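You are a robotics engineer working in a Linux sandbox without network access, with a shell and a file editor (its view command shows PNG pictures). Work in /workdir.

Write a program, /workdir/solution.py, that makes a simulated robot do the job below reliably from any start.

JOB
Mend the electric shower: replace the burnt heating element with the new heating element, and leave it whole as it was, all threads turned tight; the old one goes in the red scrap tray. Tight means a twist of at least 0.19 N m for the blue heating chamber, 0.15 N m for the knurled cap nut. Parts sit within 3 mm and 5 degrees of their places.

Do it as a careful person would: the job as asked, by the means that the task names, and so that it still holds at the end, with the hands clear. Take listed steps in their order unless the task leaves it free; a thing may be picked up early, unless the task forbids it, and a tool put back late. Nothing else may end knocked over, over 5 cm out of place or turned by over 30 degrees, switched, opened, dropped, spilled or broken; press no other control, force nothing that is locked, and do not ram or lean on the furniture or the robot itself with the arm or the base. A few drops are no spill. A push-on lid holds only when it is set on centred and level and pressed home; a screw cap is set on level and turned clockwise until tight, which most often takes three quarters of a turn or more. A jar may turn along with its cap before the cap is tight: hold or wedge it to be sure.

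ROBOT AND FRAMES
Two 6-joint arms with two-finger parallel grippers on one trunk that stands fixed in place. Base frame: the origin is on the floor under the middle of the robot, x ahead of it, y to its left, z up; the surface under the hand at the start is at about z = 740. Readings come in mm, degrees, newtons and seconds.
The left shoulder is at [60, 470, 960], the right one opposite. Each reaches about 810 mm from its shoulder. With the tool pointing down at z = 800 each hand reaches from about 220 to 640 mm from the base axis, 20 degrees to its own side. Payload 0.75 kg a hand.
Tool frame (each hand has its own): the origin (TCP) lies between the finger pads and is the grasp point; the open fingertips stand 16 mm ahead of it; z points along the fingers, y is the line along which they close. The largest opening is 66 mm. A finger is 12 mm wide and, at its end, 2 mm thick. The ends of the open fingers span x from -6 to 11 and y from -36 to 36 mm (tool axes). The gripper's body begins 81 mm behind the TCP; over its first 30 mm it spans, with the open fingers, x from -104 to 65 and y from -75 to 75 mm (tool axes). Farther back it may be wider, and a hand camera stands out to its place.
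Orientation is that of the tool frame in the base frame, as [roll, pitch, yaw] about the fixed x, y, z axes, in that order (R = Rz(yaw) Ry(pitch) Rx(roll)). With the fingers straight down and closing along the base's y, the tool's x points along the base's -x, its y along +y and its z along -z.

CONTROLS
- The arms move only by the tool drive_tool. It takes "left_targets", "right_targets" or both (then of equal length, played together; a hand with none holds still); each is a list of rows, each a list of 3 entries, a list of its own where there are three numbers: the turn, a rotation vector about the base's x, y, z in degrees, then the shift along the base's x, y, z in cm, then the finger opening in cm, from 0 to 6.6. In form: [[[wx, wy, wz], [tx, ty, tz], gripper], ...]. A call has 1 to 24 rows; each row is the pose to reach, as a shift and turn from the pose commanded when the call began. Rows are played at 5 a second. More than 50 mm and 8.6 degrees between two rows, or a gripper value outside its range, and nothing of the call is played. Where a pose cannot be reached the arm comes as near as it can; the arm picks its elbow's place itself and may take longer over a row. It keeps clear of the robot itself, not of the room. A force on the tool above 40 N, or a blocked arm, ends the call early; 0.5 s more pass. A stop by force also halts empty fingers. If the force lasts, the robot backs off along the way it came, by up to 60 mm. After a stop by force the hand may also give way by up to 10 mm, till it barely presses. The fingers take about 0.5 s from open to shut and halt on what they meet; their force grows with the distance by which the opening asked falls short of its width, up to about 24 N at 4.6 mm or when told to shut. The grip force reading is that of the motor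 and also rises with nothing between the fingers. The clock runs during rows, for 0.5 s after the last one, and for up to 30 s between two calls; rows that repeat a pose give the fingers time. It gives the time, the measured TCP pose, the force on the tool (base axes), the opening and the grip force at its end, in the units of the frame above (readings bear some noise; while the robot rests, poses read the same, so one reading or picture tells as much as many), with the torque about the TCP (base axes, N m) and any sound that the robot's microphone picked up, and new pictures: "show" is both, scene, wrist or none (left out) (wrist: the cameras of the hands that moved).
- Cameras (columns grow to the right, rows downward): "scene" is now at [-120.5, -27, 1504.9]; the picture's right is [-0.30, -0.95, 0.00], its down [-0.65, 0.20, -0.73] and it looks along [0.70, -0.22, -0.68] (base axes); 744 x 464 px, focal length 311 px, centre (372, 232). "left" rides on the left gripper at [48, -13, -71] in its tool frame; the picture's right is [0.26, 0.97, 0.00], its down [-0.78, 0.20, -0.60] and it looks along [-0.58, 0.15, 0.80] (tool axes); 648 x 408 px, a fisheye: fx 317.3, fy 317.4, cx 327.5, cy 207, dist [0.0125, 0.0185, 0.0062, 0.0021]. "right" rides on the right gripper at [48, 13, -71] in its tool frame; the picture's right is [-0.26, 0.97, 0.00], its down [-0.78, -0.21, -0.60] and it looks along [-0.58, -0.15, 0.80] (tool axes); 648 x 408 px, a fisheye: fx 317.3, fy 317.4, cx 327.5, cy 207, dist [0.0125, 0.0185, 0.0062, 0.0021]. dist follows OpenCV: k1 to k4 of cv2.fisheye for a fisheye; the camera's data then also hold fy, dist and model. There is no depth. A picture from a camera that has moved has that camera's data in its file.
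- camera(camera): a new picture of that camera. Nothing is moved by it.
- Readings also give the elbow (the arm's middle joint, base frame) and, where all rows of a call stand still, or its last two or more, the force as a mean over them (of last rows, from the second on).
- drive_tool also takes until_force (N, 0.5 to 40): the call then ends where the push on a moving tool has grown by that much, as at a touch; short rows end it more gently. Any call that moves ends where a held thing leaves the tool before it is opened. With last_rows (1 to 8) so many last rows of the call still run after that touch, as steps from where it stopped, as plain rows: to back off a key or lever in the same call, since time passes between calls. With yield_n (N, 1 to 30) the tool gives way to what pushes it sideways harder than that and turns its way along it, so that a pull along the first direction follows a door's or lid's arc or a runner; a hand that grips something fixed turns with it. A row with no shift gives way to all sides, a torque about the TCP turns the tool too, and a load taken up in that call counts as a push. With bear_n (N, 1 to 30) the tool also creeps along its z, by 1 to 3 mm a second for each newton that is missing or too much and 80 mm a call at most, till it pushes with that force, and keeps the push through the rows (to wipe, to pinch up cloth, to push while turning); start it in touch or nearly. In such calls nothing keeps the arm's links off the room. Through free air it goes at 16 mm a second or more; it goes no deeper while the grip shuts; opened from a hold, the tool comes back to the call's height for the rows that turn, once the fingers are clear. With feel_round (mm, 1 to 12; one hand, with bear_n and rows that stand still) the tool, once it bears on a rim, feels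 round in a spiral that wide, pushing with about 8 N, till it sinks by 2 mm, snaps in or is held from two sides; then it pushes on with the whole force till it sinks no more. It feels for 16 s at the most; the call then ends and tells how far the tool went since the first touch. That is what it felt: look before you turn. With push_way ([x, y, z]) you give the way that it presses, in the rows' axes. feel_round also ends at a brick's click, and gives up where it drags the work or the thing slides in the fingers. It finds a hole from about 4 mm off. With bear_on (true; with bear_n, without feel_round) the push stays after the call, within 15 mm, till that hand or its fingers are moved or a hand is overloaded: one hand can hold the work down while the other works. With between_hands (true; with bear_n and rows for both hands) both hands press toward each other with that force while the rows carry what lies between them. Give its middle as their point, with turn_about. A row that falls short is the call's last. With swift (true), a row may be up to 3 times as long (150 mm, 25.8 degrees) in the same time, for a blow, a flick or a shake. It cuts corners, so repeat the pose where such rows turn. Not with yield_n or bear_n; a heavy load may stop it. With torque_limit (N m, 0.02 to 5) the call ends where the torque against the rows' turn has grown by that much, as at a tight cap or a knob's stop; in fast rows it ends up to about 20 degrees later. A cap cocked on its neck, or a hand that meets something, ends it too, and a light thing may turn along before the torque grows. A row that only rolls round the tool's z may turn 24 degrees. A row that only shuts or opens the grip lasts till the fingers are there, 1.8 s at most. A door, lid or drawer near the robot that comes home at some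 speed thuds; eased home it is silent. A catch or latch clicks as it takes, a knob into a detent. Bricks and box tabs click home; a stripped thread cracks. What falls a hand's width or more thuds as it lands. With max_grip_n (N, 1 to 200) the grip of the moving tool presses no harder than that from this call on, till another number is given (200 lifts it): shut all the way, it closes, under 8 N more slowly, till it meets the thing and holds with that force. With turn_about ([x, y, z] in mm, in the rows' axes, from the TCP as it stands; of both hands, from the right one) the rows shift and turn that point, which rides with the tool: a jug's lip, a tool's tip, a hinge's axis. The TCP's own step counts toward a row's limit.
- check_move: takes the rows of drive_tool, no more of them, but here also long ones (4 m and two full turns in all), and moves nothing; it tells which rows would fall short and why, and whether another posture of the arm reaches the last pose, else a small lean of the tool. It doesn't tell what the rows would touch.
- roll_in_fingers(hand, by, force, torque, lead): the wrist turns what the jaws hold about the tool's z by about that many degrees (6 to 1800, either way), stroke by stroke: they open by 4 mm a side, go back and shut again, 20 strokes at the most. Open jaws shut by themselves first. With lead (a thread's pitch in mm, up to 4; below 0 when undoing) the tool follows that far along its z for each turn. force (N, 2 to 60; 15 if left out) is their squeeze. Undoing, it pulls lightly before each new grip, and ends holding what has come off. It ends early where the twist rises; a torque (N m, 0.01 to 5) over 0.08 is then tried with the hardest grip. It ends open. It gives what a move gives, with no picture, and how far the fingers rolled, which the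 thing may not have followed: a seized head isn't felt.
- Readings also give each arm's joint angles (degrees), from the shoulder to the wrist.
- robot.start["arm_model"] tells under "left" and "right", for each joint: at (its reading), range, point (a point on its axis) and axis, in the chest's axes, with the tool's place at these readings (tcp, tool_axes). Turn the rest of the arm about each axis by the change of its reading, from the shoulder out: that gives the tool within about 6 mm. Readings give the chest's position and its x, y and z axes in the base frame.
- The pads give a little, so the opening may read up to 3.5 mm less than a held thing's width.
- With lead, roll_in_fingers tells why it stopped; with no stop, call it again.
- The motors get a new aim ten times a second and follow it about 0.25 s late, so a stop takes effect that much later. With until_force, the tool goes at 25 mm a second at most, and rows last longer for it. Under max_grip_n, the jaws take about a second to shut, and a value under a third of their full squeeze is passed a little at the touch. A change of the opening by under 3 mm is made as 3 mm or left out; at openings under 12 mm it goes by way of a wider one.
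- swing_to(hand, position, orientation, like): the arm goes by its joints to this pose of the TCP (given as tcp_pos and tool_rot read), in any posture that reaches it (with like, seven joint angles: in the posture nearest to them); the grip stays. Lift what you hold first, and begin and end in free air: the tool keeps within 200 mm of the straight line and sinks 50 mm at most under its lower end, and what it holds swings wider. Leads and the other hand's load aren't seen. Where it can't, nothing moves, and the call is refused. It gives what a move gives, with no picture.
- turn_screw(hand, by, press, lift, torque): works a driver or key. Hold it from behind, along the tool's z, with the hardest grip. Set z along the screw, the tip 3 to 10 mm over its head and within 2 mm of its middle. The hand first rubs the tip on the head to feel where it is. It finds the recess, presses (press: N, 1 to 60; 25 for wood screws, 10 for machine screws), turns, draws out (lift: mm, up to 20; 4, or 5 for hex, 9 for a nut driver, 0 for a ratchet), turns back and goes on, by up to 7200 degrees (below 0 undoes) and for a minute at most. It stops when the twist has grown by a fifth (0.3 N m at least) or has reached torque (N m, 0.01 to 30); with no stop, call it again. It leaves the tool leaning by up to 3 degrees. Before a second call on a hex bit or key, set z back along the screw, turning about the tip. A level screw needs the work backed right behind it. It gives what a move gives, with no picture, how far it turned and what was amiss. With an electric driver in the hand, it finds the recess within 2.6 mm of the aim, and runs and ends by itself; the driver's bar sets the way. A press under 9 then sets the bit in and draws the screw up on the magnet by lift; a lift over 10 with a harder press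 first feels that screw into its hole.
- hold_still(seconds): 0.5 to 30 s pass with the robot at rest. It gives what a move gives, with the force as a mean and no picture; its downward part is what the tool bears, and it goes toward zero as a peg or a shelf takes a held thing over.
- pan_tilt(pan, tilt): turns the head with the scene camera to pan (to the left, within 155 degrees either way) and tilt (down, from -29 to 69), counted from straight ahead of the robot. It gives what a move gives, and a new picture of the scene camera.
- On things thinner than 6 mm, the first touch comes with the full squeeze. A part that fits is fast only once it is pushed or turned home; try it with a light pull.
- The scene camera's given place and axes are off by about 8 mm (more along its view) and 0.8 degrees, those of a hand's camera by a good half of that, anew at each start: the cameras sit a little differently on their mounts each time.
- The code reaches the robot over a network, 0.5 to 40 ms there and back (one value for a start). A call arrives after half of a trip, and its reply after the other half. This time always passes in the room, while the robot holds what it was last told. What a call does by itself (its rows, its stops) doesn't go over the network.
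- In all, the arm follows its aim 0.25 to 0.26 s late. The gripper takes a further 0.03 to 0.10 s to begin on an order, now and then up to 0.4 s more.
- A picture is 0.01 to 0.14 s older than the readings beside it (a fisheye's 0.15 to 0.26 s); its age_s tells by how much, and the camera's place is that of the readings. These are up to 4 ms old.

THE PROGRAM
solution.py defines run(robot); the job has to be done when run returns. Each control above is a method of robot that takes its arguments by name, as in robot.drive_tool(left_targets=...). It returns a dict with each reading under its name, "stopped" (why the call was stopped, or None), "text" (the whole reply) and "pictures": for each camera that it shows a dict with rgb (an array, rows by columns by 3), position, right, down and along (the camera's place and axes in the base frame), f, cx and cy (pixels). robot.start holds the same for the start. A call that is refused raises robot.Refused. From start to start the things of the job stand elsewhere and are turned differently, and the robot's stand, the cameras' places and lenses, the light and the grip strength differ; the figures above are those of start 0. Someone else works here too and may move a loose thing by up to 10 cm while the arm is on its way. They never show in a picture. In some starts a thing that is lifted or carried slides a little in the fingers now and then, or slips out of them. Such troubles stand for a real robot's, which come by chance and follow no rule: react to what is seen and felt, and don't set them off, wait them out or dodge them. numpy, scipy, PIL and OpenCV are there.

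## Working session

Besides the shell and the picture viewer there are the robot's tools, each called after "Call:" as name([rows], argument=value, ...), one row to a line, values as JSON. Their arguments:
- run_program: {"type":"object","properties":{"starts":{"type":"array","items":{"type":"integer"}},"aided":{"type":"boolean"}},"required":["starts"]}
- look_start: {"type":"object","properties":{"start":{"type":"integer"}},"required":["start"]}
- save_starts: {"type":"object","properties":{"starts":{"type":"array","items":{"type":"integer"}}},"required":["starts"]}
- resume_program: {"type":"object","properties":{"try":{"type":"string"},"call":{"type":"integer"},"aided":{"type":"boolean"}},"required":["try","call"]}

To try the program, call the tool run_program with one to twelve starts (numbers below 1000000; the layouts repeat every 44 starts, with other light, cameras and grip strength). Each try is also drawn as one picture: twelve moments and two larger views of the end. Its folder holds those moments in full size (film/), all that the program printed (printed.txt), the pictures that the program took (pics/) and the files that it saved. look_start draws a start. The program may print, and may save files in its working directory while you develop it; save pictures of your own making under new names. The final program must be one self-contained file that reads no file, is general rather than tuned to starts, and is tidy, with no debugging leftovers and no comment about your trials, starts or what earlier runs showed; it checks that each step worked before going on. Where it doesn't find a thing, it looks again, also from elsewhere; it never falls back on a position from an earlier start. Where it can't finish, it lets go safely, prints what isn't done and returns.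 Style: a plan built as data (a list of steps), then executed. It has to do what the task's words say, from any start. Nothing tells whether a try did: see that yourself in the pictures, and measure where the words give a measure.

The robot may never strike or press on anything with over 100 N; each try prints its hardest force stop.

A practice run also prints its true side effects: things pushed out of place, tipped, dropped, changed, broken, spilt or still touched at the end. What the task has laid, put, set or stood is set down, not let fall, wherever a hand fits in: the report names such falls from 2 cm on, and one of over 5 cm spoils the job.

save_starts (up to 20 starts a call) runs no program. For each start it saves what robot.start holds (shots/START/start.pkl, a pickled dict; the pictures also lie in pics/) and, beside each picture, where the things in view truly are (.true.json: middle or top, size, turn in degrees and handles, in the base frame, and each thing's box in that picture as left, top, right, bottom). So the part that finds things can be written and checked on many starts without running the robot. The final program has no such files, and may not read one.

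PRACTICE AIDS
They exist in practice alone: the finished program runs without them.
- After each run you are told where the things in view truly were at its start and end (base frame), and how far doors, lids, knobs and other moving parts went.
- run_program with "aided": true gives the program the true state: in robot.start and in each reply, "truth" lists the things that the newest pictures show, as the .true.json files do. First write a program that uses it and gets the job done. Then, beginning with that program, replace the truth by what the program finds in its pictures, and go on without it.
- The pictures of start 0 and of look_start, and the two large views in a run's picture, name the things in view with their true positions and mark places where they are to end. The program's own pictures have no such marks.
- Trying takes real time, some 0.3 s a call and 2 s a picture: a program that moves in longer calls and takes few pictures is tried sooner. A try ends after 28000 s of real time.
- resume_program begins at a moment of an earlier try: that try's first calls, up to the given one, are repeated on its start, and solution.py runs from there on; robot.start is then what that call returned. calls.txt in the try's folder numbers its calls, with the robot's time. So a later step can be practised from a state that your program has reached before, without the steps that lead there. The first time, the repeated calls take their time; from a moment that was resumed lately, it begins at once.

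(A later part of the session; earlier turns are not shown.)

```bash
cd /workdir; cat runs/012*/printed.txt | cut -c1-200 | head -70; wc -l runs/012*/calls.txt
```

```text
cal [-0.    0.1  -0.23 -0.45  1.53  2.04 -1.67 -1.8   0.35 -0.02 -0.52 -0.11 -2.56  3.17 -0.13  2.08] 0.7262086050999983
[421.55 146.62 844.87   0.     0.     0.23]
STATE cal call 22
at t=39.9 left p[421.69 146.99 876.66] tilt[-0.14  0.07] yaw167.9 F[-0.2  0.3  0.6] T[0.06 0.07 0.01] w52.1 0.1 lag[0.07 0.58 0.03 0.22 0.3  0.18] 
grip t=41.5 left p[421.8  146.61 876.66] tilt[-0.02  0.07] yaw167.9 F[-0.8  1.3  1.4] T[-0.08 -0.12  0.03] w34.0 29.7 lag[0.13 0.58 0.03 0.13 0.2  0.24] 
  break t=42.5 left p[421.82 146.62 876.66] tilt[-0.02  0.06] yaw169.5 F[-1.1  1.5  1.1] T[-0.17 -0.07 -0.11] w34.0 29.5 lag[ 0.12  0.58  0.03  0.13  0.2  -1.12] 
  break t=43.4 left p[421.81 146.62 876.66] tilt[-0.03  0.05] yaw172.7 F[-1.5  1.4  2.6] T[-0.1  -0.05 -0.15] w34.0 28.7 lag[ 0.12  0.58  0.03  0.15  0.2  -0.93] 
  break t=44.3 left p[421.91 146.63 876.66] tilt[-0.01  0.06] yaw175.6 F[-1.7  1.3  3.5] T[ 0.   -0.05 -0.13] w34.0 28.9 lag[ 0.12  0.58  0.02  0.13  0.19 -1.03] 
  break t=45.2 left p[421.88 146.66 876.7 ] tilt[-0.05  0.07] yaw179.2 F[-1.5  1.1  2.1] T[-0.2  -0.14 -0.05] w34.0 28.5 lag[ 0.11  0.59 -0.01  0.16  0.25 -0.5 ] 
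rolled t=48.8 left p[421.86 146.49 877.76] tilt[-0.05  0.09] yaw107.3 F[-1.8  2.3  4.9] T[-0.09  0.03  0.  ] w34.0 28.9 lag[ 0.13  0.55 -0.15  0.14  0.45 -0.32] 
pull t=50.1 left p[421.34 146.83 878.68] tilt[-0.28  0.29] yaw107.5 F[  6.   -5.5 -20.3] T[ 0.02 -0.02 -0.01] w33.8 29.6 lag[ 0.14  2.51  1.05  0.14 -0.71 -0.11] 
   truth {'name': 'knurled cap nut', 'centre': [425.0, 145.0, 869.0], 'size': [36.0, 36.0, 19.0], 'yaw': -150.0, 'tilt': 0, 'foot_top_z': [859.0, 879.0]}
at t=56.5 left p[421.83 146.69 879.35] tilt[-0.1   0.11] yaw168.4 F[ 1.4  0.  -1.4] T[0.04 0.04 0.01] w51.9 0.1 lag[ 0.11  2.    0.7  -0.15 -0.15 -0.22] 
grip t=57.6 left p[422.33 146.4  881.02] tilt[ 0.01 -0.2 ] yaw168.5 F[ 1. -1. -1.] T[ 0.09 -0.07  0.01] w34.4 28.9 lag[ 0.03  1.8   0.7   0.03 -0.24 -0.3 ] 
rolled t=61.1 left p[421.98 146.03 882.28] tilt[-0.17 -0.26] yaw108.5 F[ 0.2 -1.1 -0.1] T[ 0.04 -0.01 -0.01] w34.4 28.8 lag[ 0.02  1.77  0.5   0.2   0.09 -0.42] 
pull t=62.5 left p[421.45 146.36 883.26] tilt[-0.36 -0.12] yaw108.5 F[  3.8  -2.7 -17.1] T[-0.11 -0.04  0.02] w34.4 28.8 lag[ 0.02  2.45  1.15  0.22 -0.82 -0.42] 
   truth {'name': 'knurled cap nut', 'centre': [425.0, 145.0, 870.0], 'size': [36.0, 36.0, 19.0], 'yaw': 151.0, 'tilt': 0, 'foot_top_z': [861.0, 880.0]}
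at t=70.6 left p[422.39 146.74 880.88] tilt[0.13 0.33] yaw168.6 F[-3.5  2.6 -0.1] T[-0.05 -0.03 -0.02] w52.5 0.0 lag[ 0.    0.59  0.7   0.22 -0.15 -0.22] 
grip t=72.2 left p[422.29 146.61 881.01] tilt[0.15 0.38] yaw168.6 F[-2.   2.7 -0.7] T[ 0.06 -0.05  0.  ] w34.4 29.4 lag[ 0.04  0.6   0.66  0.17 -0.09 -0.2 ] 
rolled t=75.8 left p[421.8  145.86 881.91] tilt[-0.18  0.49] yaw108.3 F[-1.   1.8  1.1] T[ 0.    0.26 -0.03] w34.2 28.9 lag[ 0.09  0.78  0.18  0.31  0.54 -0.5 ] 
pull t=77.1 left p[421.4  146.65 883.66] tilt[-0.45  0.86] yaw108.3 F[  3.3  -1.9 -16.2] T[-0.13 -0.01 -0.01] w34.2 28.4 lag[ 0.09  2.5   0.91  0.22 -0.41 -0.52] 
   truth {'name': 'knurled cap nut', 'centre': [425.0, 145.0, 872.0], 'size': [36.0, 36.0, 19.0], 'yaw': 92.0, 'tilt': 0, 'foot_top_z': [862.0, 881.0]}
at t=85.2 left p[422.18 146.7  881.26] tilt[ 0.34 -0.03] yaw167.9 F[ 2.2 -2.1  0.2] T[0.06 0.03 0.  ] w52.3 0.0 lag[ 0.16  1.84  0.22 -0.15  0.3   0.18] 
grip t=86.4 left p[422.05 146.55 881.22] tilt[ 0.23 -0.25] yaw167.9 F[ 0.8 -1.2  0.5] T[0.21 0.05 0.04] w33.8 28.7 lag[ 0.08  1.8   0.3   0.1   0.19 -0.01] 
rolled t=89.9 left p[421.57 146.41 882.23] tilt[ 0.55 -0.19] yaw107.3 F[ 2.1 -1.4  0. ] T[ 0.11 -0.01 -0.03] w33.8 29.6 lag[ 0.24  1.55  0.53 -0.17  0.02 -0.31] 
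pull t=91.2 left p[421.17 146.45 882.54] tilt[ 0.34 -0.22] yaw107.5 F[  7.3  -5.1 -15.4] T[-0.08 -0.03 -0.02] w33.8 28.7 lag[ 0.2   2.49  1.21  0.01 -1.02 -0.22] 
   truth {'name': 'knurled cap nut', 'centre': [425.0, 145.0, 873.0], 'size': [36.0, 36.0, 19.0], 'yaw': 32.0, 'tilt': 0, 'foot_top_z': [863.0, 883.0]}
at t=98.4 left p[421.25 147.08 881.67] tilt[-0.07  0.  ] yaw167.9 F[-0.8  0.7  1.1] T[ 0.04 -0.01 -0.02] w51.9 0.0 lag[ 0.14  0.34  0.7   0.22 -0.15  0.18] 
grip t=99.5 left p[421.26 146.85 881.78] tilt[-0.15  0.08] yaw167.9 F[-3.1  2.2 -0.3] T[-0.06 -0.1   0.  ] w33.8 28.8 lag[0.15 0.43 0.51 0.22 0.05 0.15] 
rolled t=103.0 left p[421.99 146.95 882.88] tilt[-0.96  0.41] yaw107.5 F[-4.   3.9  8.5] T[ 0.    0.11 -0.05] w33.8 28.6 lag[-0.03  0.99 -0.67  0.52  1.51 -0.44] 
pull t=104.4 left p[421.35 147.3  883.64] tilt[-1.35  1.01] yaw107.8 F[  3.   -3.5 -26.6] T[-0.05 -0.29  0.04] w34.0 29.7 lag[ 0.07  2.75  0.68  0.33 -0.19 -0.05] 
   truth {'name': 'knurled cap nut', 'centre': [425.0, 145.0, 874.0], 'size': [36.0, 36.0, 19.0], 'yaw': -27.0, 'tilt': 0, 'foot_top_z': [864.0, 884.0]}
at t=113.4 left p[421.72 147.26 884.75] tilt[ 0.35 -0.24] yaw168.3 F[ 2.7 -1.2 -0.6] T[-0.01  0.07 -0.04] w51.9 0.1 lag[ 0.12  1.81  0.18  0.22  0.3  -0.22] 
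grip t=114.6 left p[421.86 146.7  884.94] tilt[ 0.5  -0.28] yaw168.2 F[ 1.6 -2.7  0.2] T[ 0.02 -0.08  0.01] w34.2 29.0 lag[ 0.19  1.8   0.17  0.14  0.19 -0.22] 
rolled t=118.1 left p[421.59 146.65 885.89] tilt[ 0.94 -0.27] yaw107.8 F[ 1.5 -1.3 -1.3] T[ 0.06 -0.09  0.  ] w34.2 29.1 lag[ 0.34  1.49  0.51 -0.19 -0.17 -0.32] 
pull t=119.4 left p[420.9  147.18 887.2 ] tilt[ 0.67 -0.05] yaw107.9 F[  4.8  -4.9 -15.6] T[-0.12 -0.06 -0.01] w34.2 29.1 lag[ 0.34  2.45  1.08 -0.17 -0.63 -0.19] 
   truth {'name': 'knurled cap nut', 'centre': [425.0, 145.0, 875.0], 'size': [36.0, 36.0, 19.0], 'yaw': -87.0, 'tilt': 0, 'foot_top_z': [866.0, 885.0]}
at t=126.6 left p[422.24 146.86 886.48] tilt[ 0.14 -0.03] yaw168.3 F[ 0.3 -1.1 -1.2] T[0.01 0.03 0.02] w52.3 0.0 lag[ 0.12  2.    0.7   0.22  0.3  -0.22] 
grip t=128.2 left p[422.14 146.49 886.76] tilt[ 0.15 -0.09] yaw168.3 F[-0.3 -0.9 -0.5] T[0.16 0.03 0.  ] w34.2 29.0 lag[ 0.15  1.98  0.68  0.26  0.29 -0.12] 
rolled t=131.8 left p[421.88 145.99 887.96] tilt[ 0.28 -0.03] yaw108.1 F[ 0.2 -0.6 -2. ] T[ 0.1   0.2  -0.04] w34.2 28.7 lag[ 0.27  1.88  0.6   0.12  0.41 -0.22] 
pull t=133.1 left p[421.2  147.24 890.59] tilt[-0.16  0.38] yaw108.3 F[  2.8  -3.1 -16.3] T[-0.12 -0.08  0.02] w34.2 28.8 lag[ 0.21  2.44  0.84  0.11 -0.12 -0.  ] 
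   truth {'name': 'knurled cap nut', 'centre': [425.0, 145.0, 877.0], 'size': [36.0, 36.0, 19.0], 'yaw': -147.0, 'tilt': 0, 'foot_top_z': [867.0, 886.0]}
at t=139.4 left p[421.64 146.23 886.47] tilt[-0.05 -0.05] yaw168.4 F[ 0.6 -0.3  1.4] T[-0.06 -0.04  0.02] w52.3 0.0 lag[-0.12  0.3  -0.05 -0.15 -0.15  0.18] 
grip t=140.5 left p[421.17 146.56 885.95] tilt[-0.25  0.02] yaw168.3 F[ 1.6 -0.7  4. ] T[ 0.09 -0.11 -0.01] w33.8 28.6 lag[-0.14  0.35 -0.04 -0.06 -0.02  0.06] 
rolled t=144.0 left p[421.34 147.19 886.03] tilt[-0.22  0.15] yaw107.7 F[ 1.8 -0.5  5.4] T[ 0.13 -0.03 -0.03] w33.8 28.8 lag[-0.16  0.34 -0.02 -0.2   0.05 -0.52] 
pull t=145.4 left p[420.28 147.1  892.52] tilt[-0.47  0.2 ] yaw108.2 F[ 0.2  0.4 -1.5] T[-0.01 -0.09 -0.01] w33.8 29.2 lag[-0.13  2.04  0.73 -0.06  0.   -0.03] 
   truth {'name': 'knurled cap nut', 'centre': [424.0, 145.0, 883.0], 'size': [36.0, 36.0, 19.0], 'yaw': 153.0, 'tilt': 0, 'foot_top_z': [873.0, 893.0]}
   truth {'name': 'knurled cap nut', 'centre': [423.0, 145.0, 899.0], 'size': [36.0, 36.0, 19.0], 'yaw': 153.0, 'tilt': 0, 'foot_top_z': [889.0, 909.0]}
put 768 t=159.3 left p[289.64 259.25 766.97] tilt[0.06 0.05] yaw-41.9 F[ 0.1  0.5 -0.5] T[-0.02 -0.02  0.01] w33.8 28.7 lag[ 0.07  0.51 -0.09  0.07  0.12  0.63] 
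put 764 t=160.2 left p[288.84 259.93 762.58] tilt[-0.16  0.27] yaw-41.8 F[-0.9 -0.5 -0.1] T[0.02 0.07 0.02] w33.8 29.0 lag[ 0.38  0.58 -0.1  -0.32  0.36  1.1 ] 
put 760 t=161.2 left p[288.9  260.09 759.2 ] tilt[-0.17  0.28] yaw-41.8 F[-0.4  0.3  4.5] T[-0.03  0.03  0.02] w33.8 28.9 lag[ 0.35  0.47 -0.1  -0.33  0.49  1.1 ] 
put 757 t=162.1 left p[289.02 260.21 759.01] tilt[-0.13  0.27] yaw-41.8 F[-4.4  4.1 18.1] T[0.03 0.15 0.02] w33.8 29.2 lag[ 0.34 -0.06 -0.07 -0.38  0.96  1.14] 
put 754 t=163.2 left p[289.53 259.7  757.53] tilt[0.03 0.13] yaw-41.8 F[-4.9  5.5 22.7] T[ 0.15  0.2  -0.01] w33.8 29.0 lag[ 0.34 -0.35 -0.07 -0.38  1.02  1.14] 
open t=165.6 left p[289.16 259.41 757.79] tilt[-0.14  0.  ] yaw-41.9 F[-0.5  0.   0.1] T[-0.03 -0.1  -0.06] w65.9 0.1 lag[ 0.3  -0.39 -0.08  0.04  1.11  0.64] 
   truth {'name': 'grey spray plate', 'centre': [425.0, 145.0, 840.0], 'size': [120.0, 120.0, 37.0], 'yaw': -90.0, 'tilt': 0, 'foot_top_z': [821.0, 858.0]}
   truth {'name': 'blue heating chamber', 'centre': [425.0, 145.0, 828.0], 'size': [56.0, 56.0, 80.0], 'yaw': -90.0, 'tilt': 0, 'foot_top_z': [788.0, 868.0]}
   truth {'name': 'knurled cap nut', 'centre': [292.0, 258.0, 750.0], 'size': [36.0, 36.0, 19.0], 'yaw': 3.0, 'tilt': 0, 'foot_top_z': [740.0, 759.0]}
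STATE nut call 117
grip t=175.9 left p[420.75 146.89 861.71] tilt[ 0.04 -0.12] yaw-41.3 F[-0.6  0.1  4.3] T[-0.15  0.1  -0.03] w42.0 29.0 lag[ 0.17  0.41 -0.01 -0.06  0.23  0.09] 
lift t=177.3 left p[420.27 147.91 868.8 ] tilt[-0.26  0.19] yaw-41.3 F[ 0.4 -0.2 -2.4] T[-0.04 -0.01 -0.02] w42.0 29.0 lag[ 0.13  2.    0.7  -0.09 -0.15  0.06] 
lift t=178.6 left p[420.13 148.06 877.12] tilt[-0.24  0.17] yaw-41.3 F[ 0.4 -0.7 -3.2] T[-0.05 -0.06  0.02] w42.0 29.5 lag[ 0.13  2.    0.7  -0.1  -0.15  0.06] 
lift t=179.9 left p[420.1  147.84 884.34] tilt[-0.25  0.17] yaw-41.3 F[ 0.4 -0.8 -2.5] T[-0.02 -0.05  0.01] w42.0 29.2 lag[ 0.15  2.    0.7  -0.09 -0.15  0.07] 
lift t=181.2 left p[420.48 147.58 892.9 ] tilt[-0.21  0.14] yaw-41.3 F[ 0.6 -0.5 -1.8] T[-0.03 -0.08  0.  ] w42.0 29.2 lag[ 0.14  2.    0.7  -0.09 -0.15  0.07] 
   truth {'name': 'grey spray plate', 'centre': [424.0, 145.0, 871.0], 'size': [120.0, 120.0, 37.0], 'yaw': -90.0, 'tilt': 0, 'foot_top_z': [852.0, 890.0]}
put 790 t=188.8 left p[419.68 329.77 789.57] tilt[-0.33 -0.13] yaw-21.3 F[0.6 0.  0.5] T[ 0.01  0.06 -0.01] w42.0 29.1 lag[ 0.1   0.45 -0.21  0.19  0.57 -0.19] 
put 786 t=189.7 left p[419.65 329.91 786.01] tilt[-0.33 -0.12] yaw-21.2 F[-0.3  1.1 -0.3] T[0.05 0.06 0.03] w42.0 28.9 lag[-0.21  0.38 -0.21  0.55  0.64 -0.49] 
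put 782 t=190.8 left p[420.07 329.81 782.06] tilt[-0.22 -0.16] yaw-21.2 F[ 0.9 -0.8  0.7] T[-0.03  0.05  0.03] w42.0 29.6 lag[-0.21  0.37 -0.21  0.55  0.53 -0.5 ] 
put 779 t=191.8 left p[420.27 329.67 780.99] tilt[-0.12 -0.2 ] yaw-21.2 F[0.  1.4 8.2] T[-0.25  0.23 -0.03] w42.0 29.6 lag[-0.21  0.08 -0.2   0.56  0.71 -0.5 ] 
put 776 t=192.9 left p[420.48 329.63 780.88] tilt[-0.04 -0.17] yaw-21.2 F[-4.1  1.4 15.5] T[-0.01  0.19 -0.02] w42.0 29.2 lag[-0.18 -0.33 -0.23  0.48  1.09 -0.47] 
open t=195.3 left p[420.66 329.88 781.09] tilt[-0.02 -0.05] yaw-21.3 F[-0.1  0.8 -0.3] T[-0.05 -0.02 -0.01] w65.9 0.1 lag[-0.17 -0.34 -0.27  0.3   1.16 -0.35] 
161 runs/012_start4/calls.txt
```

```bash
cd /workdir; ls runs/012_start4/v*; python3 tools.py 3 0.95 runs/012_start4/v00[89]*.pkl runs/012_start4/v01[0-9]*.pkl
```

```text
runs/012_start4/v001_.pkl
runs/012_start4/v002_.pkl
runs/012_start4/v003_.pkl
runs/012_start4/v004_.pkl
runs/012_start4/v005_.pkl
runs/012_start4/v006_.pkl
runs/012_start4/v007_.pkl
runs/012_start4/v008_nut.pkl
runs/012_start4/v009_nut.pkl
runs/012_start4/v010_nut.pkl
runs/012_start4/v011_plate.pkl
runs/012_start4/v012_plate.pkl
runs/012_start4/v013_plate.pkl
runs/012_start4/v014_plate.pkl
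runs/012_start4/v015_cham.pkl
runs/012_start4/v016_cham.pkl
runs/012_start4/v017_cham.pkl
runs/012_start4/v018_cham.pkl
runs/012_start4/v019_cham.pkl
```

View /workdir/m.png

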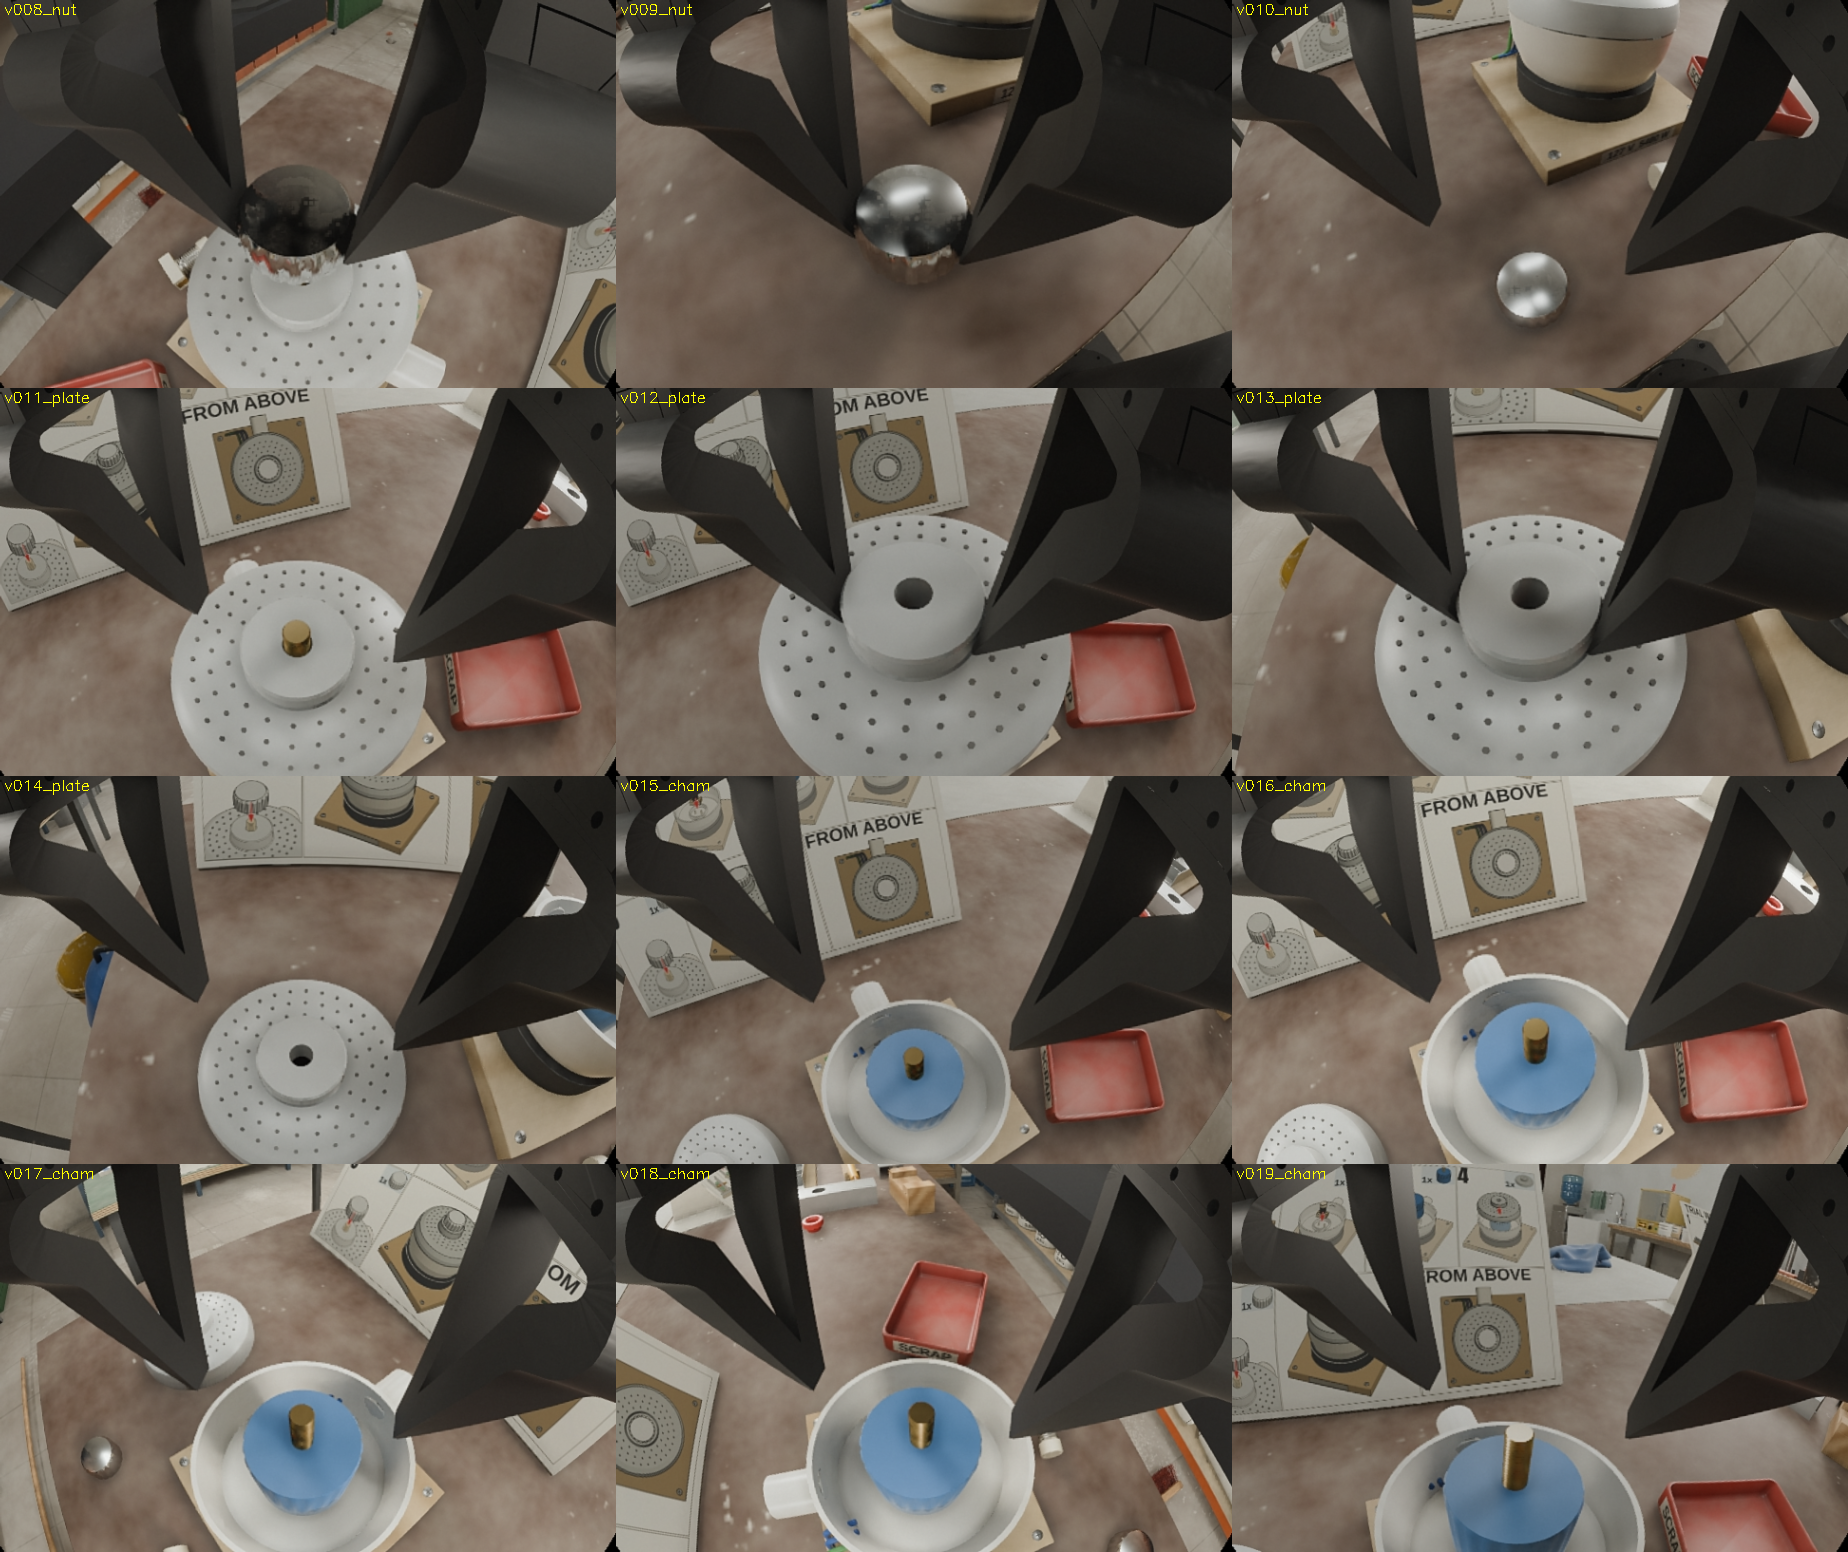

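```bash
cd /workdir && ls && ls runs && cat src/a_geom.py
```

```text
a1.py
a2.py
a3.py
a4.py
a5.py
cal1.pkl
e1.py
e2.py
e3.py
e4.py
e5.py
e6.py
e7.py
e8.py
ex.py
geo.py
lib0.py
m.png
m1.png
mk.sh
mont.py
pics
runs
shots
solution.py
src
start0
tab.py
tools.py
vw.py
002_start1
005_start0
006_start0
006_start2
007_start0
008_start0
008_start4
009_start0
009_start4
010_start0
010_start9
011_start4
012_start4
import cv2
import numpy as np
from numpy.linalg import inv, norm
from scipy import ndimage
from scipy.optimize import least_squares
from scipy.spatial import cKDTree
from scipy.spatial.transform import Rotation

UP = np.array([0.0, 0.0, 1.0])
DOWN = np.diag([-1.0, 1.0, -1.0])


class Trouble(Exception):
    """A step did not work."""


# ---------------------------------------------------------------- geometry (mm, degrees)

def turn(vector):
    return Rotation.from_rotvec(np.array(vector, float), degrees=True).as_matrix()


def turn_of(matrix):
    return Rotation.from_matrix(matrix).as_rotvec(degrees=True)


def rot_y(angle):
    c, s = np.cos(np.radians(angle)), np.sin(np.radians(angle))
    return np.array([[c, 0, s], [0, 1.0, 0], [-s, 0, c]])


def rot_z(angle):
    c, s = np.cos(np.radians(angle)), np.sin(np.radians(angle))
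    return np.array([[c, -s, 0], [s, c, 0], [0, 0, 1.0]])


def frame(rotation=np.eye(3), place=(0, 0, 0)):
    pose = np.eye(4)
    pose[:3, :3], pose[:3, 3] = rotation, place
    return pose


def frame_of(six):
    return frame(turn(six[3:6]), six[:3])


def six_of(pose):
    return np.r_[pose[:3, 3], turn_of(pose[:3, :3])]


def carry(pose, points):
    return np.asarray(points, float) @ pose[:3, :3].T + pose[:3, 3]


def shifted(pose, shift):
    return frame(pose[:3, :3], pose[:3, 3] + shift)


def raised(pose, height):
    return shifted(pose, height * UP)


def gap(pose, goal):
    """Shift and turn from one pose to another, in base axes."""
    return np.r_[goal[:3, 3] - pose[:3, 3], turn_of(goal[:3, :3] @ pose[:3, :3].T)]


def heading(vector):
    return np.degrees(np.arctan2(vector[1], vector[0]))


def wrap(angle, period=360.0):
    return (angle + period / 2) % period - period / 2


def unit(vector):
    return np.asarray(vector, float) / norm(vector)


def level(angle):
    return rot_z(angle)[:, 0]


def slope(pose):
    """Angle between a pose's z and the vertical line."""
    return np.degrees(np.arccos(min(1.0, abs(pose[2, 2]))))


# ---------------------------------------------------------------- pictures

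class View:
    """A picture with its lens and the best known pose of its camera."""

    def __init__(self, picture, pose=None):
        self.rgb = picture["rgb"]
        self.focal = np.array([picture["f"], picture.get("fy", picture["f"])])
        self.centre = np.array([picture["cx"], picture["cy"]])
        self.dist = picture.get("dist")
        u, _, v = np.linalg.svd(np.c_[picture["right"], picture["down"], picture["along"]])
        self.given = frame(u @ v, picture["position"])
        self.pose = self.given if pose is None else pose

    def bend(self, angle):
        k, square = self.dist, angle * angle
        return angle * (1 + square * (k[0] + square * (k[1] + square * (k[2] + square * k[3]))))

    def pixels(self, points, pose=None):
        pose = self.pose if pose is None else pose
        local = (np.asarray(points, float) - pose[:3, 3]) @ pose[:3, :3]
        if self.dist is None:
            return local[..., :2] / np.maximum(local[..., 2:], 1e-3) * self.focal + self.centre
        side = np.hypot(local[..., 0], local[..., 1]) + 1e-9
        scale = self.bend(np.arctan2(side, local[..., 2])) / side
        return local[..., :2] * scale[..., None] * self.focal + self.centre

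    def rays(self, pixels):
        flat = (np.asarray(pixels, float) - self.centre) / self.focal
        side = norm(flat, axis=-1, keepdims=True) + 1e-9
        if self.dist is None:
            angle = np.arctan(side)
        else:
            angles = np.linspace(0, 1.6, 801)
            angle = np.interp(side, self.bend(angles), angles)
        return np.concatenate([flat / side * np.sin(angle), np.cos(angle)], -1) @ self.pose[:3, :3].T

    def on_level(self, pixels, height):
        rays = self.rays(pixels)
        return self.pose[:3, 3] + rays * (height - self.pose[2, 3]) / np.minimum(rays[..., 2:], -1e-3)

    def shows(self, pixels, margin=2):
        rows, columns = self.rgb.shape[:2]
        return ((pixels >= margin) & (pixels <= np.array([columns, rows]) - 1 - margin)).all(-1)


def sample(image, pixels):
    """Image values at an array of pixel places."""
    flat = np.asarray(pixels, np.float32).reshape(-1, 2)
    padded = np.resize(flat, (-(-len(flat) // 1024), 1024, 2))
    values = cv2.remap(image, padded, None, cv2.INTER_LINEAR, borderMode=cv2.BORDER_REPLICATE)
    return values.reshape((-1,) + image.shape[2:])[:len(flat)].reshape(np.shape(pixels)[:-1] + image.shape[2:])
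```

```bash
cd /workdir && cat src/b_arm.py src/c_plate.py src/dbg.py mk.sh
```

```text
# ---------------------------------------------------------------- arms

SIDE = {"left": -1, "right": 1}
UPPER_ARM, FOREARM, HAND = np.array([60.0, 0.0, 300.0]), 300.0, 199.7
JOINT_LOW = np.array([-170, -100, 14, -170, -100, -168.0])
JOINT_HIGH = np.array([170, 67, 170, 170, 121, 168.0])
# Friction leaves a joint at its command plus one of these, by the way it last moved.
LAG_RISING = np.array([-0.12, 0.30, -0.05, -0.15, -0.15, -0.22])
LAG_FALLING = np.array([0.17, 2.00, 0.70, 0.22, 0.30, 0.18])
OPEN = 66.0


def shoulder(hand):
    return np.array([60.0, -470.0 * SIDE[hand], 960.0])


def forward(hand, joints, jacobian=False):
    """Tool pose at these joint angles; on request also its change per degree of each joint."""
    side, base = SIDE[hand], shoulder(hand)
    waist = rot_z(side * joints[0])
    upper = waist @ rot_y(joints[1])
    fore = upper @ rot_y(joints[2])
    rolled = fore @ rot_z(side * joints[3])
    bent = rolled @ rot_y(joints[4])
    elbow = base + upper @ UPPER_ARM
    wrist = elbow + fore[:, 2] * FOREARM
    pose = frame(bent @ rot_z(side * joints[5]), wrist + bent[:, 2] * HAND)
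    if not jacobian:
        return pose
    axes = np.array([side * UP, waist[:, 1], waist[:, 1], side * fore[:, 2], rolled[:, 1], side * bent[:, 2]])
    levers = pose[:3, 3] - np.array([base, base, elbow, wrist, wrist, wrist])
    return pose, np.vstack([np.radians(np.cross(axes, levers)).T, axes.T])


def inverse(hand, pose, near=None):
    """Joint angles for a tool pose (elbow up, wrist unflipped), or None if it is out of reach."""
    side = SIDE[hand]
    wrist = pose[:3, 3] - pose[:3, 2] * HAND - shoulder(hand)
    span, upper = norm(wrist), norm(UPPER_ARM)
    if not 150 < span < upper + FOREARM - 0.5:
        return None
    crook = np.degrees(np.arctan2(UPPER_ARM[0], UPPER_ARM[2]))
    at_shoulder = np.degrees(np.arccos((upper ** 2 + span ** 2 - FOREARM ** 2) / (2 * upper * span)))
    at_elbow = np.degrees(np.arccos((span ** 2 - upper ** 2 - FOREARM ** 2) / (2 * upper * FOREARM)))
    lift, bend = np.degrees(np.arccos(wrist[2] / span)) - at_shoulder - crook, at_elbow + crook
    rest = (rot_z(heading(wrist)) @ rot_y(lift + bend)).T @ pose[:3, :3]
    joints = np.array([side * heading(wrist), lift, bend, side * heading(rest[:, 2]),
                       np.degrees(np.arccos(np.clip(rest[2, 2], -1, 1))),
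                       side * np.degrees(np.arctan2(rest[2, 1], -rest[2, 0]))])
    return joints if near is None else near + wrap(joints - near)


class Arm:
    """One arm: its readings, its calibration, and moves that make up for joint friction."""

    def __init__(self, robot, hand):
        self.robot, self.hand = robot, hand
        self.offsets = np.zeros(6)
        self.take(robot.start)
        self.given_mount = inv(forward(hand, self.joints)) @ View(robot.start["pictures"][hand]).given
        self.mount = self.given_mount
        self.command = self.joints - (LAG_RISING + LAG_FALLING) / 2
        self.opening = OPEN

    def take(self, reply):
        """Keep a reply's readings; the tool pose refines the coarsely rounded joint angles."""
        self.reply = reply
        read = lambda name: np.array(reply[f"{self.hand}_{name}"], float)
        joints = np.delete(read("joint angles"), 2)
        pose, jacobian = forward(self.hand, joints, True)
        tool = frame(Rotation.from_euler("xyz", read("tool_rot"), degrees=True).as_matrix(), read("tcp_pos"))
        weights = np.repeat([0.4, 0.7], 3)
        self.joints = joints + np.linalg.lstsq(np.vstack([jacobian * weights[:, None], np.eye(6)]),
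                                               np.r_[gap(pose, tool) * weights, np.zeros(6)], rcond=None)[0]
        self.force, self.torque, self.width = read("force"), read("ft_torque"), float(read("grip_width"))
        return reply

    @property
    def pose(self):
        return forward(self.hand, self.joints + self.offsets)

    def solve(self, pose, near=None):
        """Joint readings at which the tool truly has this pose, or None."""
        joints = inverse(self.hand, pose, None if near is None else near + self.offsets)
        if joints is None:
            return None
        joints = joints - self.offsets
        return joints if (joints > JOINT_LOW).all() and (joints < JOINT_HIGH).all() else None

    def facing(self, place, roll=0.0, lean=0.0):
        """Tool pose at a place, pointing down; leaning outward and rolled as seen from the shoulder."""
        bearing = heading(np.asarray(place) - shoulder(self.hand))
        return frame(rot_z(bearing) @ rot_y(-lean) @ rot_z(roll) @ DOWN, place)

    def play(self, commands, opening=None, **options):
        """Send commanded joint angles as rows."""
        if opening is not None:
            self.opening = float(np.clip(opening, 0, OPEN))
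        reply = None
        for first in range(0, len(commands), 24):
            part, start = commands[first:first + 24], forward(self.hand, self.command)
            steps = [gap(start, forward(self.hand, joints)) for joints in part]
            rows = [[step[3:].tolist(), (step[:3] / 10).tolist(), self.opening / 10] for step in steps]
            reply = self.take(self.robot.drive_tool(**{f"{self.hand}_targets": rows}, **options))
            self.command = part[-1].copy()
            if reply["stopped"]:
                break
        return reply

    def with_slack(self, path):
        """Commands under which the joints follow a path in spite of their friction."""
        commands, last, command = [], self.joints, self.command
        for joints in path:
            moves = np.abs(joints - last) > 0.04
            command = np.where(moves, joints - np.where(joints > last, LAG_RISING, LAG_FALLING), command)
            last = np.where(moves, joints, last)
            commands.append(command)
        return commands

    def paced(self, commands, step=45.0, swing=8.0):
        """The same commands with rows put in between wherever a step is too long."""
        rows, last = [], self.command
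        for command in commands:
            change = gap(forward(self.hand, last), forward(self.hand, command))
            count = int(max(norm(change[:3]) / step, norm(change[3:]) / swing)) + 1
            rows += [last + (command - last) * (i + 1) / count for i in range(count)]
            last = command
        return rows

    def line(self, goal, step):
        """Joint angles along the straight line from the tool's pose to a goal."""
        start, joints = self.pose, self.joints
        change = gap(start, goal)
        count = int(max(norm(change[:3]) / step, norm(change[3:]) / 6.5)) + 1
        path = []
        for share in np.arange(1, count + 1) / count:
            joints = self.solve(frame(turn(change[3:] * share) @ start[:3, :3], start[:3, 3] + change[:3] * share),
                                joints)
            if joints is None:
                raise Trouble(f"the {self.hand} arm cannot reach {goal[:3, 3].round()}")
            path.append(joints)
        return path

    def follow(self, path, rest=1, free=True, **options):
        """Run along joint angles. In free air, learn where each joint now stands in its slack."""
        before = self.joints
        rows = self.paced(self.with_slack(path))
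        reply = self.play(rows + rows[-1:] * rest, **options)
        if free:
            last = path[-1] - ([before] + path)[max(0, len(path) - 3)]
            lag = np.clip(self.joints - self.command, LAG_RISING, LAG_FALLING)
            moved = (np.abs(self.joints - before) > 0.08) & (np.abs(last) > 0.04) & (not reply["stopped"])
            self.command = self.joints - np.where(moved, np.where(last > 0, LAG_RISING, LAG_FALLING), lag)
        return reply

    def move(self, goal, step=35.0, **options):
        return self.follow(self.line(goal, step), **options)

    def settle(self, goal, sideways=0.9, upright=1.5, tries=8):
        """Correct the pose until the tool stands at the goal; the last sideways bit is the wrist's."""
        for _ in range(tries):
            miss = gap(self.pose, goal)
            if abs(miss[2]) > upright or norm(miss[:2]) > 2.5 or norm(miss[3:]) > 0.9:
                self.move(goal)
            elif norm(miss[:2]) > sideways:
                jacobian = forward(self.hand, self.joints + self.offsets, True)[1]
                nudge = np.linalg.lstsq(jacobian[np.ix_([0, 1, 5], [3, 4, 5])], miss[[0, 1, 5]], rcond=0.02)[0]
                self.follow([self.joints + np.r_[0, 0, 0, nudge]])
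            else:
                break

    def grip(self, opening, **options):
        """Set the fingers with the arm at rest; gives the width that they stop at."""
        self.play([self.command] * 2, opening, **options)
        return self.width

    def wait(self, seconds=0.5):
        return self.take(self.robot.hold_still(seconds=seconds))

    def look(self):
        """A picture from the hand, taken at rest."""
        for _ in range(3):
            before = self.pose
            self.play([self.command])
            if norm(gap(before, self.pose)[:3]) < 0.7:
                break
        view = View(self.robot.camera(camera=self.hand)["pictures"][self.hand], self.pose @ self.mount)
        view.hand, view.joints, view.width = self.hand, self.joints, self.width
        keep(view, self)  # DEBUG
        return view


# ---------------------------------------------------------------- the spray plate's holes

BENCH = 740.0
RINGS = ((29.0, 18), (37.0, 24), (45.0, 30))
HOLES = np.array([[radius * np.sin(a), radius * np.cos(a), (45 - radius) * 0.023]
                  for radius, count in RINGS for a in np.arange(count) * 2 * np.pi / count])
HOLES_HIGH = 845.0


def dark_dots(rgb):
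    """Middles of small dark spots on a light ground."""
    grey = cv2.GaussianBlur(rgb.astype(np.float32).mean(2), (0, 0), 0.8)
    ground = cv2.morphologyEx(grey, cv2.MORPH_CLOSE, cv2.getStructuringElement(cv2.MORPH_ELLIPSE, (11, 11)))
    depth = (ground - grey) / np.maximum(ground, 30)
    labels, _ = ndimage.label(depth > 0.07)
    dots = []
    for number, box in enumerate(ndimage.find_objects(labels), 1):
        spot = labels[box] == number
        if max(spot.shape) > 12 or spot.sum() < max(3, 0.5 * spot.size):
            continue
        weight = (depth[box] - 0.07) * spot
        if weight.max() > 0.04 and ground[box].mean() > 90:
            row, column = ndimage.center_of_mass(weight)
            dots.append((box[1].start + column, box[0].start + row))
    return np.array(dots).reshape(-1, 2)


def find_plate(view, near, reach):
    """Pose of the plate's holes (turn known up to 60 degrees) within reach of a place, or None."""
    dots = dark_dots(view.rgb)
    flat = view.on_level(dots, near[2])[:, :2] - near[:2]
    half = int(reach) + 56
    inside = (np.abs(flat) < half - 1).all(1)
    dots, flat = dots[inside], flat[inside]
    if len(dots) < 20:
        return None
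    votes = np.zeros((2 * half + 1,) * 2, np.float32)
    np.add.at(votes, tuple(np.round(flat + half).astype(int).T), 1)
    radii = np.hypot(*np.mgrid[-56:57, -56:57])
    guesses = []
    for scale in (0.88, 0.92, 0.96, 1.0, 1.04, 1.08, 1.12):
        rings = sum(np.exp(-((radii - radius * scale) / 1.4) ** 2) for radius, _ in RINGS)
        score = cv2.filter2D(votes, -1, (rings - 0.3 * (radii < 54 * scale)).astype(np.float32),
                             borderType=cv2.BORDER_CONSTANT)
        guesses.append((score.max(), scale, np.array(np.unravel_index(score.argmax(), score.shape)) - half))
    tree, eye = cKDTree(HOLES[:, :2]), view.pose[:3, 3]
    for _, scale, middle in sorted(guesses, key=lambda guess: -guess[0])[:3]:
        local = (flat - middle) / scale
        angle = max(np.arange(-30, 30), key=lambda a: np.exp(-(tree.query(local @ rot_z(a)[:2, :2])[0] / 2) ** 2).sum())
        distance, index = tree.query(local @ rot_z(angle)[:2, :2])
        good = distance < 2.8
        pose = frame(rot_z(angle), eye + (near + np.r_[middle, 0] - eye) / scale)
        for limit in (4.0, 2.5, 1.2, 0.8):
            if good.sum() < 18:
                break
            misfit = lambda six: (view.pixels(carry(pose @ frame_of(six), HOLES[index[good]])) - dots[good]).ravel()
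            pose = pose @ frame_of(least_squares(misfit, np.zeros(6), loss="soft_l1", f_scale=limit / 3).x)
            distance, index = cKDTree(view.pixels(carry(pose, HOLES))).query(dots)
            good = distance < limit
        if good.sum() >= 24 and np.median(distance[good]) < 0.35:
            return pose
    return None


def calibrate(arm, sightings):
    """Fit joint offsets and camera mount to (view, plate in the camera's frame) pairs; gives the plate's pose."""
    first = sightings[0][0].pose @ sightings[0][1]

    def plate(values):
        return frame(rot_z(heading(first[:, 0]) + values[15]), np.r_[first[:2, 3], HOLES_HIGH] + values[12:15])

    def misfit(values):
        mount, parts = frame_of(values[6:12]) @ arm.given_mount, []
        for view, seen in sightings:
            miss = gap(plate(values), forward(arm.hand, view.joints + values[:6]) @ mount @ seen)
            parts.append(np.r_[miss[:3] / 0.3, miss[3:5] / 0.15, wrap(miss[5], 60) / 0.1])
        return np.r_[np.concatenate(parts), values[:6] / [0.5, 1, 1, 3, 2, 2], values[6:9] / 8, values[9:12] / 0.5,
                     values[14] / 3]

    fit = least_squares(misfit, np.zeros(16), loss="soft_l1", f_scale=2.0)
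    arm.offsets, arm.mount = fit.x[:6], frame_of(fit.x[6:12]) @ arm.given_mount
    print("cal", fit.x, np.abs(fit.fun[:-13]).max())  # DEBUG
    return plate(fit.x)


import pickle
np.set_printoptions(precision=2, suppress=True, linewidth=220)
KEPT = [0]
TAG = ['']
def keep(view, arm=None):
    KEPT[0] += 1
    d = dict(view.__dict__)
    if arm is not None:
        d.update(offsets=arm.offsets, mount=arm.mount, given_mount=arm.given_mount, truth=arm.reply.get('truth'), t=arm.reply['t'])
    pickle.dump(d, open(f'v{KEPT[0]:03d}_{TAG[0]}.pkl', 'wb'))
def st(a, tag=''):
    r = a.reply; P = a.pose
    print(f"{tag} t={r['t']} {a.hand} p{P[:3,3]} tilt{P[:2,2]*57.3} yaw{heading(-P[:,0]):.1f} F{a.force} T{a.torque} w{a.width} {r[a.hand+'_finger_force']} lag{a.joints-a.command}", r['stopped'] or '')
def extra(r):
    skip = ('t:', 'left_', 'right_', 'chest', 'head pan', 'left joints', 'right joints')
    return ' | '.join(l for l in r['text'].split('\n') if not l.startswith(skip))
def tru(r, *names):
    for t in r.get('truth') or []:
        if any(n in t['name'] for n in names): print('   truth', t)
class Proxy:
    """Counts calls so that a try can be resumed."""
    def __init__(s, robot): s.robot, s.n, s.start, s.Refused = robot, 0, robot.start, robot.Refused
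    def __getattr__(s, name):
        f = getattr(s.robot, name)
        def g(**k):
            r = f(**k); s.n += 1; return r
        return g
def save_state(name, robot, arms, **k):
    pickle.dump(dict(n=robot.n, kept=KEPT[0], arms={a.hand: {x: y for x, y in a.__dict__.items() if x != 'robot'} for a in arms}, **k), open(f'state_{name}.pkl', 'wb'))
    print('STATE', name, 'call', robot.n)
def load_state(path, robot):
    d = pickle.load(open(path, 'rb')); robot.n = d['n']; KEPT[0] = d['kept']
    for h, x in d['arms'].items():
        a = Arm.__new__(Arm); a.__dict__.update(x); a.robot = robot; d[h] = a
    return d
#!/bin/bash
cat src/[a-c]_*.py src/dbg.py "$@" > solution.py
```

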